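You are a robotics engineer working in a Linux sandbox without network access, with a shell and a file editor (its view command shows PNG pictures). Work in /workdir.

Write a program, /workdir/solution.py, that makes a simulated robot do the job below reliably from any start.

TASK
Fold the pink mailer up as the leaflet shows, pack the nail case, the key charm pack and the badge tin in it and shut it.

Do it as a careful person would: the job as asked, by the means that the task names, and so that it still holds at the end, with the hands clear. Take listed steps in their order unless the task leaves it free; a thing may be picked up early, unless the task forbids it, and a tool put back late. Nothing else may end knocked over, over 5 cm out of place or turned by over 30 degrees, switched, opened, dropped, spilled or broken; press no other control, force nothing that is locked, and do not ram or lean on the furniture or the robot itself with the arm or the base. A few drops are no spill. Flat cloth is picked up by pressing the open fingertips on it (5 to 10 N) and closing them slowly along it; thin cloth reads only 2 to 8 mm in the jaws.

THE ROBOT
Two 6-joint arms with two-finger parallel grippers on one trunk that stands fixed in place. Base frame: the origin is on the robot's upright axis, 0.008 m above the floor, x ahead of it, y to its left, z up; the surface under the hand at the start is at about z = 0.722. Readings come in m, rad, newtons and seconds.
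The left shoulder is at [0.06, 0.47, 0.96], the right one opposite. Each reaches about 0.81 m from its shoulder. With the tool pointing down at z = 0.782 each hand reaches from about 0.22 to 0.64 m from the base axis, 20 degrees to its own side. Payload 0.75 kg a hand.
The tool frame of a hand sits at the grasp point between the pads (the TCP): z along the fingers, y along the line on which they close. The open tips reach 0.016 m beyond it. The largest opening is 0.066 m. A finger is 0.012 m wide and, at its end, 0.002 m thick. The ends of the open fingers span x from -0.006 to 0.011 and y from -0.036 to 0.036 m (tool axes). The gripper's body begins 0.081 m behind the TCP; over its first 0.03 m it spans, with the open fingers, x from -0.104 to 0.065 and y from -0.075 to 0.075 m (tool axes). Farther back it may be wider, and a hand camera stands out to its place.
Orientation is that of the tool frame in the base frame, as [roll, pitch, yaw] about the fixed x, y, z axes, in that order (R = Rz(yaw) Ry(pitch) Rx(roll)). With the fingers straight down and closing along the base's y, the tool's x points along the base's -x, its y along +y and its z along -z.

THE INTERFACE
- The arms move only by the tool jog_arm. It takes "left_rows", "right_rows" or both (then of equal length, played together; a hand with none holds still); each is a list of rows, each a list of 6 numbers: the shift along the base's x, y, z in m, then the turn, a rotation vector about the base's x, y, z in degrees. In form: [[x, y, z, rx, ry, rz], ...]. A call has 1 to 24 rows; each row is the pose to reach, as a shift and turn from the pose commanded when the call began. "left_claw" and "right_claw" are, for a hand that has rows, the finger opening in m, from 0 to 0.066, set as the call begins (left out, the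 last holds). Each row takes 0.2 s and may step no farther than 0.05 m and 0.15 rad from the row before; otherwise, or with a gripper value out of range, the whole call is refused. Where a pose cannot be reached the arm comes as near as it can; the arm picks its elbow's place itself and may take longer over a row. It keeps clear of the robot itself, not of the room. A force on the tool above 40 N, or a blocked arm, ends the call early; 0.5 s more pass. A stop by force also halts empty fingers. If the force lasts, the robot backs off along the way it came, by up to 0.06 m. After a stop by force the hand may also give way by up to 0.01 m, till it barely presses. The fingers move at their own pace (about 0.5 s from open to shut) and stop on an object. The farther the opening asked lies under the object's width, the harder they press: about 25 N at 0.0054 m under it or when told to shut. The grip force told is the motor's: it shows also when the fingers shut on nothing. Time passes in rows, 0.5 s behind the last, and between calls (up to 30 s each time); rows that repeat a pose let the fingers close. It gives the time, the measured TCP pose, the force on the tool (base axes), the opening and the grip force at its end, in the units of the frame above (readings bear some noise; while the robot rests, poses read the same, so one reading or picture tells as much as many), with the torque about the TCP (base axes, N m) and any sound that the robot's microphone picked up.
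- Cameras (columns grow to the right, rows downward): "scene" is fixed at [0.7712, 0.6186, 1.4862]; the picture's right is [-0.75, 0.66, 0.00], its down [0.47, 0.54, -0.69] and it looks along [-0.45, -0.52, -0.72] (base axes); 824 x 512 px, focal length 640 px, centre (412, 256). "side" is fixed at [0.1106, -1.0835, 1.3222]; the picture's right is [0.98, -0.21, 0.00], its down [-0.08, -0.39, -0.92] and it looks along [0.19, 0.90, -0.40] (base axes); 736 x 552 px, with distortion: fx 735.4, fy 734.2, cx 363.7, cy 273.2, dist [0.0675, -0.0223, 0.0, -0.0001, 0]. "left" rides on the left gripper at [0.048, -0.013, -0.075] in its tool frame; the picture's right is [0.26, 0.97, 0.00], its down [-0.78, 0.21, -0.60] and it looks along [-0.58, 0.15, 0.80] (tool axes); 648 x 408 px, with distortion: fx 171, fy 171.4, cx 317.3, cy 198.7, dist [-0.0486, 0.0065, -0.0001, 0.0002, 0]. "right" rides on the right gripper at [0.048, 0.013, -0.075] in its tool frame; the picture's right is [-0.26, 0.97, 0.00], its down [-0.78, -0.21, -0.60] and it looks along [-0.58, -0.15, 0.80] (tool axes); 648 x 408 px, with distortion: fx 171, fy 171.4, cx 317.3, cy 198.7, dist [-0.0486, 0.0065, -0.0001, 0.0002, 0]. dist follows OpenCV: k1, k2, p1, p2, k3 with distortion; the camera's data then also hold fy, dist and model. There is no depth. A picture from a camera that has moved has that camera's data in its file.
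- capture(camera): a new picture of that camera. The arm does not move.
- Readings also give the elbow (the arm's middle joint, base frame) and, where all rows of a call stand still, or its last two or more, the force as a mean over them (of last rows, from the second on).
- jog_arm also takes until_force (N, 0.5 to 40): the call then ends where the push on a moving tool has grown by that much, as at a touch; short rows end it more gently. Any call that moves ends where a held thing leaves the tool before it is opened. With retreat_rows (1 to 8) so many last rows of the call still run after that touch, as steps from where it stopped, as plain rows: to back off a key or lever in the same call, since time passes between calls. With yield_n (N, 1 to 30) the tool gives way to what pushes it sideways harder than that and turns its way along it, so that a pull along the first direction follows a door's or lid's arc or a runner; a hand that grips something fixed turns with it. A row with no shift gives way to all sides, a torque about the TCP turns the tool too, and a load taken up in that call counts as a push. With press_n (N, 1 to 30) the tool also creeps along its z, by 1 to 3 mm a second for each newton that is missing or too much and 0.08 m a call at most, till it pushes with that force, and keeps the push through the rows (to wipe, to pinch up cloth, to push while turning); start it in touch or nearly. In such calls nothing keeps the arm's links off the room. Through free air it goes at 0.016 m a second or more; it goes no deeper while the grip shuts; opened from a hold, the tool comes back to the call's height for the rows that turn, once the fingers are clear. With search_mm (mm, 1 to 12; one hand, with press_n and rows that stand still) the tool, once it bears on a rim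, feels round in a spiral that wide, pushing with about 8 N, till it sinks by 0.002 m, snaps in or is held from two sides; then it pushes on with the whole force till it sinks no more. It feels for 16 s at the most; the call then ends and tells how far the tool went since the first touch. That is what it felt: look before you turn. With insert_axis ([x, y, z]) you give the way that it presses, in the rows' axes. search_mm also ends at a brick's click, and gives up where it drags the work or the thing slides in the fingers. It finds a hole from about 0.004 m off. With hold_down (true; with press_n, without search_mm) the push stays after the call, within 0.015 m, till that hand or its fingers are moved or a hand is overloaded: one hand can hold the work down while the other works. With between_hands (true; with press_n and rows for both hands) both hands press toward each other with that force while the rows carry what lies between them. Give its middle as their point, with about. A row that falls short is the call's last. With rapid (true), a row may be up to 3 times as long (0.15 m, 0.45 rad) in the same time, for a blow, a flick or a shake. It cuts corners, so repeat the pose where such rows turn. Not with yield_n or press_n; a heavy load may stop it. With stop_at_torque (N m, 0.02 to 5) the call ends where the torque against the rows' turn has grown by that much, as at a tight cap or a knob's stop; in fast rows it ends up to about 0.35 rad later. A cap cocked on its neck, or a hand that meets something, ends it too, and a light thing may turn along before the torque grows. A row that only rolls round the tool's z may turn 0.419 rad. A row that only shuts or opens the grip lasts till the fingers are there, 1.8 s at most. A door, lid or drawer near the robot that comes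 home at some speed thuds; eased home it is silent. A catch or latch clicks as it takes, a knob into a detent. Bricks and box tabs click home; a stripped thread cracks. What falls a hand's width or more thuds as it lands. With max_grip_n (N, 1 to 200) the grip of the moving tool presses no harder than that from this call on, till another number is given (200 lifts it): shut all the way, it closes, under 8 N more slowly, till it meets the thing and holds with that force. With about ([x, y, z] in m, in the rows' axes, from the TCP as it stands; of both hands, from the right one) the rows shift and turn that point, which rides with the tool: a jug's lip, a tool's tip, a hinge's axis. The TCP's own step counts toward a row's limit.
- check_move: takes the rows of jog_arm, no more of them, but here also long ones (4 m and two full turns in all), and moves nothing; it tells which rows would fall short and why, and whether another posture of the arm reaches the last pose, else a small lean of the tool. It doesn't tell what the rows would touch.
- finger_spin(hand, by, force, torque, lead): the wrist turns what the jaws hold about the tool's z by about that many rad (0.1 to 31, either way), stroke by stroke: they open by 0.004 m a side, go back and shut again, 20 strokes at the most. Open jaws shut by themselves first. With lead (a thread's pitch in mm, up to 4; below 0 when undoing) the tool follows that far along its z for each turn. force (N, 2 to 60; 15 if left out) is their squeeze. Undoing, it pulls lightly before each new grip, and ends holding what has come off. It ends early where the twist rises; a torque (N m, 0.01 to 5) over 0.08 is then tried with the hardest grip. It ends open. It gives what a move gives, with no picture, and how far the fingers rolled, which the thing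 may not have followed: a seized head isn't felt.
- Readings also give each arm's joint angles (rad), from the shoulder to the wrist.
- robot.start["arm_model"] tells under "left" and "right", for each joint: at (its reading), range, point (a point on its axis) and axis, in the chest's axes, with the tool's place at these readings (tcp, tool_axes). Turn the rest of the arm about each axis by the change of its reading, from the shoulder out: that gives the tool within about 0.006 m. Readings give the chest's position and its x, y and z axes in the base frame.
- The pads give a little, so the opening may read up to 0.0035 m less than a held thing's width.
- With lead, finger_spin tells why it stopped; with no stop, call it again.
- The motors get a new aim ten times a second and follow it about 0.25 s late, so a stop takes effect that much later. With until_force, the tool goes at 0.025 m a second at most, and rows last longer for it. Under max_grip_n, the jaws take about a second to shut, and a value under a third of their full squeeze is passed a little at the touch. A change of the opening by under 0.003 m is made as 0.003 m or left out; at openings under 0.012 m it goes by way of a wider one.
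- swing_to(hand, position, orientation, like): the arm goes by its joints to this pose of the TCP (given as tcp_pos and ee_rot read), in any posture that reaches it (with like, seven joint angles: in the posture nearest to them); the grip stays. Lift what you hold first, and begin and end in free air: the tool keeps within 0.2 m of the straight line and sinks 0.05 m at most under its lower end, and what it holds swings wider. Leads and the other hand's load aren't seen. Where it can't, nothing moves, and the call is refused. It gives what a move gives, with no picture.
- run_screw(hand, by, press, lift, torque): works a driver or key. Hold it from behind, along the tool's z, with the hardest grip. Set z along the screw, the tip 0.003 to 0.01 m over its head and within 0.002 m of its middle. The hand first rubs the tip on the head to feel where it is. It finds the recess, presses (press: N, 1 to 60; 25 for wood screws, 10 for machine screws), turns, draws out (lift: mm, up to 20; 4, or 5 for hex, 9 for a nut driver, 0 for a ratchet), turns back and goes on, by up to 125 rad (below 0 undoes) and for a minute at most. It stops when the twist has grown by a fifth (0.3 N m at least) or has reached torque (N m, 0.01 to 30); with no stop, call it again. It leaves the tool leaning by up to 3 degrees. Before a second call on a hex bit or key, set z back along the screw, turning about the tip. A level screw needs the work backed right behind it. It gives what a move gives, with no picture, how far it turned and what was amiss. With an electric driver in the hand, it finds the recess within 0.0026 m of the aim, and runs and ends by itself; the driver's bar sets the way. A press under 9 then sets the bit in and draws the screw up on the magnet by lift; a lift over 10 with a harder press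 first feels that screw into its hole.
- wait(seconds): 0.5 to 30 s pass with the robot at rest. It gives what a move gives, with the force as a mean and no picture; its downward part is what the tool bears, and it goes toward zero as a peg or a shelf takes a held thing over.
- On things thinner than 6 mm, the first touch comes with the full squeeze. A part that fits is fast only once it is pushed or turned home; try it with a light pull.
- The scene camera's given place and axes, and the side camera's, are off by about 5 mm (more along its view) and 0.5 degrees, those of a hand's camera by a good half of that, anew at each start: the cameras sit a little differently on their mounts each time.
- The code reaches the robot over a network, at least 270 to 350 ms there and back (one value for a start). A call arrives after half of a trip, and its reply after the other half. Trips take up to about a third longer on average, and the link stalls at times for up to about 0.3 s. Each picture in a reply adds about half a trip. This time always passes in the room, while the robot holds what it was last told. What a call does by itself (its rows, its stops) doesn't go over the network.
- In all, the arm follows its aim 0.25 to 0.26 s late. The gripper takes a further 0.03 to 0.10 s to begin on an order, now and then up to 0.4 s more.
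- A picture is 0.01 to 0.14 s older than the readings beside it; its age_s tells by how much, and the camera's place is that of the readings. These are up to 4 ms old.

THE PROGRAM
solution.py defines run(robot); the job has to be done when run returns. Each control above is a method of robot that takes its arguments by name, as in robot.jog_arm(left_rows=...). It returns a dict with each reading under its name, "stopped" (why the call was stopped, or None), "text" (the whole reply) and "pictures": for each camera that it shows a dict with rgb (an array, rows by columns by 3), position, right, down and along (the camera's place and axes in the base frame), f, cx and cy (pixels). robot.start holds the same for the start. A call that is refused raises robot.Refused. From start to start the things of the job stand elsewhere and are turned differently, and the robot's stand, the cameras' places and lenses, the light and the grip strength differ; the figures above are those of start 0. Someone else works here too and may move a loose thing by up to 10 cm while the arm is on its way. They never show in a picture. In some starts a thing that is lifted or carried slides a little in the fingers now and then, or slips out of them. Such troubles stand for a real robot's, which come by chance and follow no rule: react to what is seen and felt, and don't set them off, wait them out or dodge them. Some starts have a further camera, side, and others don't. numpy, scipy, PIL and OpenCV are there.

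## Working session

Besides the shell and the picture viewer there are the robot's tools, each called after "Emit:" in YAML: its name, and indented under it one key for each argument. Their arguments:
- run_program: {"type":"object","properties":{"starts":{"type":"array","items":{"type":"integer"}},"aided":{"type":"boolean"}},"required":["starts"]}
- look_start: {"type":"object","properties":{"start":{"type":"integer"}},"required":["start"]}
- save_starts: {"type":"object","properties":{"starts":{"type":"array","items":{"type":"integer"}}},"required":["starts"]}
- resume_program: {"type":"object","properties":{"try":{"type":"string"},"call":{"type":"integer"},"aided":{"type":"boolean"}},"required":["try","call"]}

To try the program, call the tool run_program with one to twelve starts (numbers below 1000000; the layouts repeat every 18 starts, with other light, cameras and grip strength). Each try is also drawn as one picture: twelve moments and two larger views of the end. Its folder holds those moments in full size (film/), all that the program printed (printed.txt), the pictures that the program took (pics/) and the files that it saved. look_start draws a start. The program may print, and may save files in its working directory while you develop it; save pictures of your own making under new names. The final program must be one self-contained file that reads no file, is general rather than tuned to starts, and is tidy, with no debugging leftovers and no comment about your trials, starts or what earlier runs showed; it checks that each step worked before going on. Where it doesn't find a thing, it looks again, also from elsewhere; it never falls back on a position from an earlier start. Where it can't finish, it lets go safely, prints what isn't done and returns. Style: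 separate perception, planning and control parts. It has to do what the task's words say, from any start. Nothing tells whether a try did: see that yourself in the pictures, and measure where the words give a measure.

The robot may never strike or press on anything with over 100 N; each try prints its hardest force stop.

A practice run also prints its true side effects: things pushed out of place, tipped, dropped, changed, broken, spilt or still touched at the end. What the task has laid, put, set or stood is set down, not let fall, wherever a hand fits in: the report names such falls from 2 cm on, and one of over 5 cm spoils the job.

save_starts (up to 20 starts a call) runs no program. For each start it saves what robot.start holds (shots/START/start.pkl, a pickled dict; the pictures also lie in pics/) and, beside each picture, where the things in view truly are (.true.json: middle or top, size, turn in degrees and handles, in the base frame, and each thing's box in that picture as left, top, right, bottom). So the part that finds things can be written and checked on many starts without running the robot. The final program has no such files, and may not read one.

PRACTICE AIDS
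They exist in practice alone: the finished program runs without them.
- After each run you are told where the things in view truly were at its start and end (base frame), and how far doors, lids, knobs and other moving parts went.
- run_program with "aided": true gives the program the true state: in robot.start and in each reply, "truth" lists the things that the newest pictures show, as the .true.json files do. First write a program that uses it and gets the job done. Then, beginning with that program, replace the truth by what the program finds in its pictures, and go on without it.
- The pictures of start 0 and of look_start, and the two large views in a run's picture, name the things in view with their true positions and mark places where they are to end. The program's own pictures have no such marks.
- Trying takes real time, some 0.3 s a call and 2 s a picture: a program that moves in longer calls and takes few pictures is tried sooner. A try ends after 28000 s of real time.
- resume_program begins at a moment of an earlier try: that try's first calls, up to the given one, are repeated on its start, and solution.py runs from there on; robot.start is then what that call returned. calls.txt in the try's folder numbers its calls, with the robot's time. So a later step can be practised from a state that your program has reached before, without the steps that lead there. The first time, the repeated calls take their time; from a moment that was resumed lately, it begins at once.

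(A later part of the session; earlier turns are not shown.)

```bash
cd /workdir && ls && ls src dev && wc -l src/*
```

```text
__pycache__
dev
pics
runs
shots
solution.py
src
start0
view
dev:
a1.py
a2.py
a3.py
a4.py
a5.py
a6.py
build.sh
cl.py
cmdest.py
devlib.py
e1.py
e10.py
e11.py
e12.py
e13.py
e14.py
e15.py
e2.py
e3.py
e4.py
e5.py
e6.py
e7.py
e8.py
e9.py
ed.py
flatfit.py
geo.py
handview.py
kin.py
lg.py
lib0.py
mont.py
o
ortho.py
ortho2.py
pf.py
pre.py
s1.py
showlog.py
sim.py
survey.py
tipfit.py
tr.py

src:
10_kin.py
20_model.py
30_control.py
40_vision.py
50_plan.py
60_job.py
  109 src/10_kin.py
  122 src/20_model.py
  251 src/30_control.py
  297 src/40_vision.py
  135 src/50_plan.py
  267 src/60_job.py
 1181 total
```

```bash
cd /workdir && cat src/10_kin.py src/20_model.py src/30_control.py
```

```text
import contextlib
import copy
import re

import cv2
import numpy as np
from scipy.optimize import least_squares
from scipy.spatial.transform import Rotation

# ----------------------------------------------------------------------------
# Geometry and arm kinematics
# ----------------------------------------------------------------------------

MM = 1e-3
HANDS = ("left", "right")
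SIDE = {"left": 1, "right": -1}
DOWN = np.diag([-1.0, 1.0, -1.0])
TIP = np.array([0.0033, 0, 0.016])
UPPER_ARM = (0.05955, 0.3)
FOREARM = 0.3
WRIST_TO_TCP = 0.1997
JOINT_LOW = np.array([-3.05, -1.81, 0.035, -3.05, -1.83, -3.05])
JOINT_HIGH = np.array([3.05, 1.221, 3.10, 3.05, 2.19, 3.05])
HAND_CORNERS = np.array([(x, y * s, z) for s in (1, -1) for x, y, z in (
    (25, 75, -81), (25, 75, -105), (-25, 75, -81), (-25, 75, -105), (65, 25, -72), (65, 25, -105),
    (-104, 22, -98), (-114, 22, -120))]) * MM
PLATFORM_X, PLATFORM_Z = 0.179, 0.861


def rot(axis, angle):
    """Rotation matrix about the x (0), y (1) or z (2) axis; the angle is in rad."""
    c, s = np.cos(angle), np.sin(angle)
    if axis == 0:
        return np.array([[1, 0, 0], [0, c, -s], [0, s, c]])
    if axis == 1:
        return np.array([[c, 0, s], [0, 1, 0], [-s, 0, c]])
    return np.array([[c, -s, 0], [s, c, 0], [0, 0, 1]])


def rx(degrees):
    return rot(0, np.radians(degrees))


def ry(degrees):
    return rot(1, np.radians(degrees))


def rz(degrees):
    return rot(2, np.radians(degrees))


def exp_rot(vector):
    return cv2.Rodrigues(np.asarray(vector, float))[0]


def log_rot(matrix):
    return Rotation.from_matrix(matrix).as_rotvec()


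def shoulder(hand):
    return np.array([0.06, 0.47 * SIDE[hand], 0.96])


def chain(hand, q):
    """Places of shoulder, elbow, wrist and TCP, the six joint axes and the tool's axes."""
    r1 = rot(2, q[0])
    r2 = r1 @ rot(1, q[1])
    r3 = r2 @ rot(1, q[2])
    r4 = r3 @ rot(2, q[3])
    r5 = r4 @ rot(1, q[4])
    base = shoulder(hand)
    elbow = base + r2 @ [UPPER_ARM[0], 0, UPPER_ARM[1]]
    wrist = elbow + r3[:, 2] * FOREARM
    tcp = wrist + r5[:, 2] * WRIST_TO_TCP
    axes = np.array([r1[:, 2], r1[:, 1], r1[:, 1], r3[:, 2], r4[:, 1], r5[:, 2]])
    return np.array([base, elbow, wrist, tcp]), axes, r5 @ rot(2, q[5])


def forward(hand, q):
    points, _, tool = chain(hand, q)
    return points[3], tool


def meets_platform(hand, q):
    tcp, tool = forward(hand, q)
    corners = tcp + HAND_CORNERS @ tool.T
    return bool(np.any((corners[:, 0] < PLATFORM_X) & (corners[:, 2] < PLATFORM_Z)))


def jacobian(hand, q):
    points, axes, _ = chain(hand, q)
    return np.vstack([np.cross(axes, points[3] - points[[0, 0, 1, 2, 2, 2]]).T, axes.T])


def inverse(hand, tcp, tool, bent=1):
    """Joint angles for a TCP pose, elbow up and wrist bent forward (1) or back (-1); None beyond reach."""
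    wrist = tcp - tool[:, 2] * WRIST_TO_TCP - shoulder(hand)
    upper, bend = np.hypot(*UPPER_ARM), np.arctan2(*UPPER_ARM)
    span = np.linalg.norm(wrist)
    if not 0.05 < span < upper + FOREARM - 1e-4:
        return None
    q1 = np.arctan2(wrist[1], wrist[0])
    lift = np.arccos((upper ** 2 + span ** 2 - FOREARM ** 2) / (2 * upper * span))
    q2 = np.arctan2(np.hypot(wrist[0], wrist[1]), wrist[2]) - lift - bend
    q3 = np.pi + bend - np.arccos((upper ** 2 + FOREARM ** 2 - span ** 2) / (2 * upper * FOREARM))
    m = (rot(2, q1) @ rot(1, q2 + q3)).T @ tool
    return np.array([q1, q2, q3, np.arctan2(bent * m[1, 2], bent * m[0, 2]), bent * np.arccos(np.clip(m[2, 2], -1, 1)),
                     np.arctan2(bent * m[2, 1], -bent * m[2, 0])])


# ----------------------------------------------------------------------------
# The mailer: a tree of flat panels. Its frame has u toward the lid, v to the
# left and z up from the table; lengths are in mm and angles in degrees.
# ----------------------------------------------------------------------------

CARD = 3.0
BASE_U, BASE_V = 59.0, 98.4
WALL = 63.0
EAR_V = 95.0
INNER_V = BASE_V + WALL + 7
LID_V = 86.8
LID_U = BASE_U + WALL
TUCK_U = 236.4


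def mirrored(half):
    """An outline that is symmetric in v, from its left half."""
    return list(half) + [(u, -v) for u, v in reversed(half)]


def mailer_panels():
    """name -> (parent, a point of the crease, its axis, outline in the flat blank)."""
    panels = {
        "base": (None, (0, 0), (0, 0), mirrored([(BASE_U, BASE_V), (-BASE_U, BASE_V)])),
        "front": ("base", (-BASE_U, 0), (0, 1),
                  mirrored([(-BASE_U, EAR_V), (-LID_U, EAR_V), (-LID_U, 10.5), (-114.6, 7.4), (-111.7, 2)])),
        "back": ("base", (BASE_U, 0), (0, -1), mirrored([(LID_U, EAR_V), (BASE_U, EAR_V)])),
        "lid": ("back", (LID_U, 0), (0, -1), mirrored([(TUCK_U, LID_V), (LID_U, LID_V)])),
        "tuck": ("lid", (TUCK_U, 0), (0, -1),
                 mirrored([(293, 64), (291.6, 71), (287.5, 77.5), (281, 82), (274, 83.8), (TUCK_U, 83.8)])),
    }
    ear = [(62, EAR_V), (119.5, EAR_V), (117, 124), (103, 149.5), (66, 149.5), (62.5, 146)]
    wing = [(124, LID_V), (228.5, LID_V), (210, 141), (171.5, 141), (152, 128), (134, 111), (129.5, 104), (125.5, 95)]
    for hand, s in SIDE.items():
        def own(points, flip=1, s=s):
            return [(u * flip, v * s) for u, v in points][::s * flip]
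        outer, top = BASE_V + WALL, INNER_V
        panels.update({
            hand + " front ear": ("front", (0, s * EAR_V), (s, 0), own(ear, -1)),
            hand + " back ear": ("back", (0, s * EAR_V), (s, 0), own(ear)),
            hand + " wing": ("lid", (0, s * LID_V), (s, 0), own(wing)),
            hand + " outer": ("base", (0, s * BASE_V), (s, 0),
                              own([(-60.4, BASE_V), (60.4, BASE_V), (60.4, outer), (-60.4, outer)])),
            hand + " top": (hand + " outer", (0, s * outer), (s, 0),
                            own([(-56.5, outer), (56.5, outer), (56.5, top), (-56.5, top)])),
            hand + " inner": (hand + " top", (0, s * top), (s, 0),
                              own([(-56.5, top), (56.5, top), (53.5, 229), (-53.5, 229)])),
        })
    return panels


PANELS = mailer_panels()


def panel_frames(folds):
    """name -> (R, t): takes a point of the flat blank (z from its mid-plane) to the mailer's frame."""
    frames = {"base": (np.eye(3), np.array([0, 0, CARD / 2]))}
    for name, (parent, point, axis, _) in PANELS.items():
        if parent:
            r, t = frames[parent]
            turn = rx(folds.get(name, 0) * axis[0]) if axis[0] else ry(folds.get(name, 0) * axis[1])
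            crease = np.array([*point, 0.0])
            frames[name] = (r @ turn, t + r @ (crease - turn @ crease))
    return frames


def stacked_frames(folds):
    return [np.array(part) for part in zip(*panel_frames(folds).values())]


def rest_angle(bent):
    """Where a crease springs back to after it was bent so far."""
    return max(0.0, 0.55 * (bent - 8))


def rim_samples():
    """Points on the panels' rims in the flat blank: their places, outward normals and panel numbers."""
    found = []
    for number, (_, _, _, outline) in enumerate(PANELS.values()):
        for a, b in zip(np.array(outline), np.roll(outline, -1, 0)):
            length = np.linalg.norm(b - a)
            along = (b - a) / length
            for p in a + along * np.arange(2.5, length - 2, 4)[:, None]:
                on_tab = abs(p[1]) > 228 and 17 < abs(p[0]) < 45
                if not on_tab:
                    found.append([*p, 0, along[1], -along[0], 0, number])
    found = np.array(found)
    return found[:, :3], found[:, 3:6], found[:, 6].astype(int)


def panel_map():
    """The flat blank as a picture of panel numbers, a cell to a mm, with the base's middle at MAP_MIDDLE."""
    cells = np.full((2 * MAP_MIDDLE + 1,) * 2, 255, np.uint8)
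    for number, (_, _, _, outline) in enumerate(PANELS.values()):
        cv2.fillPoly(cells, [np.int32(np.round(outline) + MAP_MIDDLE)], number)
    return cells


def hangs_on(name, crease):
    return name is not None and (name == crease or hangs_on(PANELS[name][0], crease))


MAP_MIDDLE = 300
PANEL_MAP = panel_map()
CREASES = list(PANELS)[1:]
HANGS_ON = np.array([[hangs_on(name, crease) for crease in CREASES] for name in PANELS])
CREASE_POINTS = np.array([[*PANELS[name][1], 0] for name in CREASES], float)
CREASE_AXES = np.array([[*PANELS[name][2], 0] for name in CREASES], float)
RIM_POINTS, RIM_NORMALS, RIM_PANELS = rim_samples()


def meets_card(frames, eye, rays):
    """Which of the rays from the eye meet the mailer; all in its frame."""
    r, t = frames
    start = np.einsum("pij,pi->pj", r, eye - t).astype(np.float32)[..., None]
    ways = r.transpose(0, 2, 1).astype(np.float32) @ rays.T.astype(np.float32)
    reach = -start[:, 2:] / np.where(ways[:, 2:] == 0, np.float32(1e-9), ways[:, 2:])
    cells = np.clip(start[:, :2] + ways[:, :2] * reach + (MAP_MIDDLE + 0.5), 0, 2 * MAP_MIDDLE).astype(int)
    return ((PANEL_MAP[cells[:, 1], cells[:, 0]] == np.arange(len(r))[:, None]) & (reach[:, 0] > 0)).any(0)



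# ----------------------------------------------------------------------------
# Control: true fingertip paths -> jog rows, with the joints' sag and friction fed forward
# ----------------------------------------------------------------------------

ROW_TIME = 0.2
SAG = np.array([0, 3.1, 1.85, 14, 8, 50]) * 1e-3
FRICTION = np.array([3.0, 7.6, 7.7, 2.7, 3.6, 3.8]) * 1e-3
FRICTION_BY_LOAD = np.array([0, 1.4, 0, 0, 0, 0]) * 1e-3
STIFFNESS = np.array([150, 265, 260, 100, 150, 50])
OPEN = 66


class Trouble(Exception):
    """A step that cannot be done as planned."""


def gravity_load(hand, q):
    points, axes, tool = chain(hand, q)
    pivots = points[[0, 0, 1, 2, 2, 2]]
    lumps = ((points[1], 1.0, 2), (points[2], 0.5, 3), (points[2] + tool @ [-0.01, 0, 0.09], 0.8, 6))
    load = np.zeros(6)
    for place, mass, carriers in lumps:
        lever = place - pivots[:carriers]
        load[:carriers] += 9.8 * mass * (lever[:, 0] * axes[:carriers, 1] - lever[:, 1] * axes[:carriers, 0])
    return load


class Arm:
    """One arm's calibration and state. A pose is (place of the fingertips' middle, tool axes)."""

    def __init__(self, hand, reply):
        self.hand = hand
        self.offset = np.zeros(6)
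        self.mount = np.zeros(6)
        self.read(reply)
        self.take_over()

    def read(self, reply):
        self.tcp = np.array(reply[self.hand + "_tcp_pos"])
        self.tool = Rotation.from_euler("xyz", reply[self.hand + "_ee_rot"]).as_matrix()
        self.angles = reply[self.hand + "_joint angles"]
        self.bent = 1 if self.angles[5] >= 0 else -1
        self.q = inverse(self.hand, self.tcp, self.tool, self.bent)
        self.force = np.array(reply.get(self.hand + "_mean force", reply[self.hand + "_ft_force"]))
        self.width = reply[self.hand + "_grip_width"] / MM
        self.squeeze = reply[self.hand + "_finger_force"]

    def halt(self):
        """After a stop the robot commands what holds the measured pose; that is known only roughly."""
        self.command = forward(self.hand, self.q - SAG * gravity_load(self.hand, self.q))
        self.adrift = True

    def take_over(self, keep_aim=False):
        """Goes on from the measured pose; an aim that is kept is taken up again with the next move."""
        self.halt()
        self.slack = keep_aim
        if not keep_aim:
            self.aim = self.q
            self.lean = np.zeros(6)
            self.push = np.zeros(3)

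    def true_pose(self, q):
        tcp, tool = forward(self.hand, q + self.offset)
        return tcp + tool @ TIP, tool

    @property
    def pose(self):
        return self.true_pose(self.q)

    @property
    def aimed(self):
        return self.true_pose(self.aim)

    def joints(self, pose):
        """The joint readings that give a true pose; None where the arm cannot get there."""
        q = inverse(self.hand, pose[0] - pose[1] @ TIP, pose[1], self.bent)
        if q is None:
            return None
        q = q - self.offset
        inside = np.all(q > JOINT_LOW + 0.02) and np.all(q < JOINT_HIGH - 0.02)
        return q if inside and q[2] > 0.36 and abs(q[4]) > 0.12 and not meets_platform(self.hand, q) else None

    def push_torque(self, q):
        lever = forward(self.hand, q)[1] @ TIP
        return jacobian(self.hand, q).T @ np.r_[self.push, np.cross(lever, self.push)]

    def command_for(self, q, lean):
        load = gravity_load(self.hand, q)
        lead = lean * (FRICTION + FRICTION_BY_LOAD * abs(load)) - SAG * load
        if self.push.any():
            lead = lead + self.push_torque(q) / STIFFNESS
        return forward(self.hand, q + lead)


def blend(a, b, t):
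    return a[0] + (b[0] - a[0]) * t, exp_rot(log_rot(b[1] @ a[1].T) * t) @ a[1]


def gap(a, b):
    return np.linalg.norm(b[0] - a[0]), np.linalg.norm(log_rot(b[1] @ a[1].T))


class Rig:
    """Both arms and the cameras."""

    def __init__(self, robot):
        self.robot = robot
        self.reply = robot.start
        self.arms = {hand: Arm(hand, robot.start) for hand in HANDS}

    def __getitem__(self, hand):
        return self.arms[hand]

    def note(self, reply):
        self.reply = reply
        for arm in self.arms.values():
            arm.read(reply)

    def anchor(self, hand, **posture):
        """Makes the commanded pose known, by a swing to where the hand stands in free air."""
        arm = self[hand]
        command = arm.command_for(arm.q, np.zeros(6))
        angles = Rotation.from_matrix(command[1]).as_euler("xyz")
        self.note(self.robot.swing_to(hand=hand, position=command[0].tolist(), orientation=angles.tolist(), **posture))
        arm.take_over()
        arm.command, arm.adrift = command, False

    def bend_wrist(self, hand, bent):
        """Changes to the posture with the wrist bent forward (1) or back (-1), out on the hand's own side."""
        arm = self[hand]
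        if arm.bent != bent:
            s = SIDE[hand]
            self.travel({hand: arm.true_pose(np.radians([-15 * s, -15, 125, -90 * s, 25, 90 * s]))})
            like = np.array(arm.angles)
            like[[4, 6]] -= np.pi * np.sign(like[[4, 6]])
            like[5] *= -1
            self.anchor(hand, like=like.tolist())

    def sample(self, paths, speed, turn_speed):
        """Rows (aimed joints, friction lean, command) for each hand; waypoints are passed together."""
        rows = {h: [(self[h].aim, self[h].lean, self[h].command)] for h in paths}
        now = {h: self[h].aimed for h in paths}

        def add(states):
            new = {h: (q, lean, self[h].command_for(q, lean)) for h, (q, lean) in states.items()}
            parts = max(max(np.divide(gap(rows[h][-1][2], new[h][2]), (0.048, 0.14))) for h in new)
            for h, (q, lean, command) in new.items():
                last = rows[h][-1][2]
                rows[h] += [(q, lean, blend(last, command, t)) for t in np.linspace(0, 1, int(parts) + 2)[1:]]

        for k in range(max(map(len, paths.values()))):
            goal = {h: path[min(k, len(path) - 1)] for h, path in paths.items()}
            seconds = max(max(np.divide(gap(now[h], goal[h]), (speed, turn_speed))) for h in paths)
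            count = int(seconds / ROW_TIME + 0.8) or 1
            for i in range(1, count + 1):
                states, sharp = {}, False
                for h in paths:
                    q = self[h].joints(blend(now[h], goal[h], i / count))
                    if q is None or abs(q - rows[h][-1][0]).max() > 2:
                        raise Trouble(f"the {h} hand cannot reach {np.round(goal[h][0], 3)}")
                    step = q - rows[h][-1][0]
                    lean = np.clip(rows[h][-1][1] + step / 0.001, -1, 1)
                    sharp |= bool(np.any((abs(lean - rows[h][-1][1]) * abs(step))[1:3] > 0.008))
                    states[h] = (q, lean)
                if sharp and i == 1:
                    add({h: (rows[h][-1][0], states[h][1]) for h in paths})
                add(states)
            now = goal
        return {h: r[1:] for h, r in rows.items()}

    def move(self, paths, speed=0.15, turn_speed=0.65, claws=None, dwell=0, holding=False, **options):
        """Takes each hand's fingertips through its poses; the claws (mm) are set as the move begins."""
        paths = {h: [p] if isinstance(p, tuple) else list(p) for h, p in paths.items()}
        claws, moving = claws or {}, list(paths)
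        for h, arm in self.arms.items():
            if h in claws or arm.slack:
                paths.setdefault(h, [arm.aimed])
        rows = {h: r + r[-1:] * dwell for h, r in self.sample(paths, speed, turn_speed).items()}
        openings = {h + "_claw": round(float(np.clip(width, 0, OPEN)) * MM, 4) for h, width in claws.items()}
        again = True
        while any(rows.values()):
            why = self.play({h: r[:24] for h, r in rows.items()}, {**options, **(openings if again else {})})
            again = "left the tool" in why and not holding
            if again:
                rows = self.rest_of(rows, why)
            elif why:
                for hand, arm in self.arms.items():
                    arm.take_over(keep_aim=hand not in moving)
                raise Trouble(why)
            else:
                rows = {h: r[24:] for h, r in rows.items()}

    def play(self, rows, options):
        """One jog; gives why it ended early, if it did."""
        for h, own in rows.items():
            tcp, tool = self[h].command
            options[h + "_rows"] = [np.r_[p - tcp, np.degrees(log_rot(r @ tool.T))].tolist() for _, _, (p, r) in own]
        try:
            self.note(self.robot.jog_arm(**options))
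        except self.robot.Refused as refusal:
            raise Trouble(f"a move was refused: {refusal}") from refusal
        for h, own in rows.items():
            self[h].aim, self[h].lean, self[h].command = own[-1]
            self[h].slack = False
        return self.reply["stopped"] or ("a hand fell short" if "out of reach" in self.reply["text"] else "")

    def rest_of(self, rows, why):
        """The rows that go on from a stop, for both hands, since it set both commands to the measured poses."""
        told = re.search(r"row (\d+)", why)
        rows = {h: r[min(int(told[1]) if told else 24, len(r)) - 1:] for h, r in rows.items()}
        count = max(map(len, rows.values()))
        for h, arm in self.arms.items():
            own = rows.get(h, [(arm.aim, arm.lean, arm.command)] * count)
            arm.halt()
            rows[h] = [(*own[0][:2], blend(arm.command, own[0][2], share)) for share in (0.34, 0.67)] + own
        return rows

    def travel(self, paths, claws=None, speed=0.22, **options):
        """Goes through free air from pose to pose by the joints, so that the wrists turn the way they can."""
        dense = {}
        for hand, path in paths.items():
            arm = self[hand]
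            stops = [arm.aim] + [arm.joints(p) for p in ([path] if isinstance(path, tuple) else path)]
            if any(q is None for q in stops):
                raise Trouble(f"the {hand} hand cannot reach its work")
            dense[hand] = [arm.true_pose(q) for a, b in zip(stops, stops[1:])
                           for q in np.linspace(a, b, int(abs(b - a).max() / 0.36) + 2)[1:]]
        self.move(dense, speed, claws=claws, **options)

    def claw(self, hand, width, **options):
        self.move({}, claws={hand: width}, dwell=1, **options)

    def wait(self, seconds):
        self.note(self.robot.wait(seconds=seconds))

    def press(self, forces, **options):
        """Leans the hands down on what they touch with so many newtons, till they are told 0."""
        for hand, force in forces.items():
            arm = self[hand]
            arm.push = np.array([0, 0, -force])
            arm.lean = np.tanh(arm.push_torque(arm.aim) / 0.4)
        self.move({hand: self[hand].aimed for hand in forces}, dwell=2, **options)

    def look(self, name):
        """A new picture; a hand's camera is placed by that arm's calibration."""
        view = View(self.robot.capture(camera=name)["pictures"][name], name)
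        if name in HANDS:
            view.ride(self[name])
        return view
```

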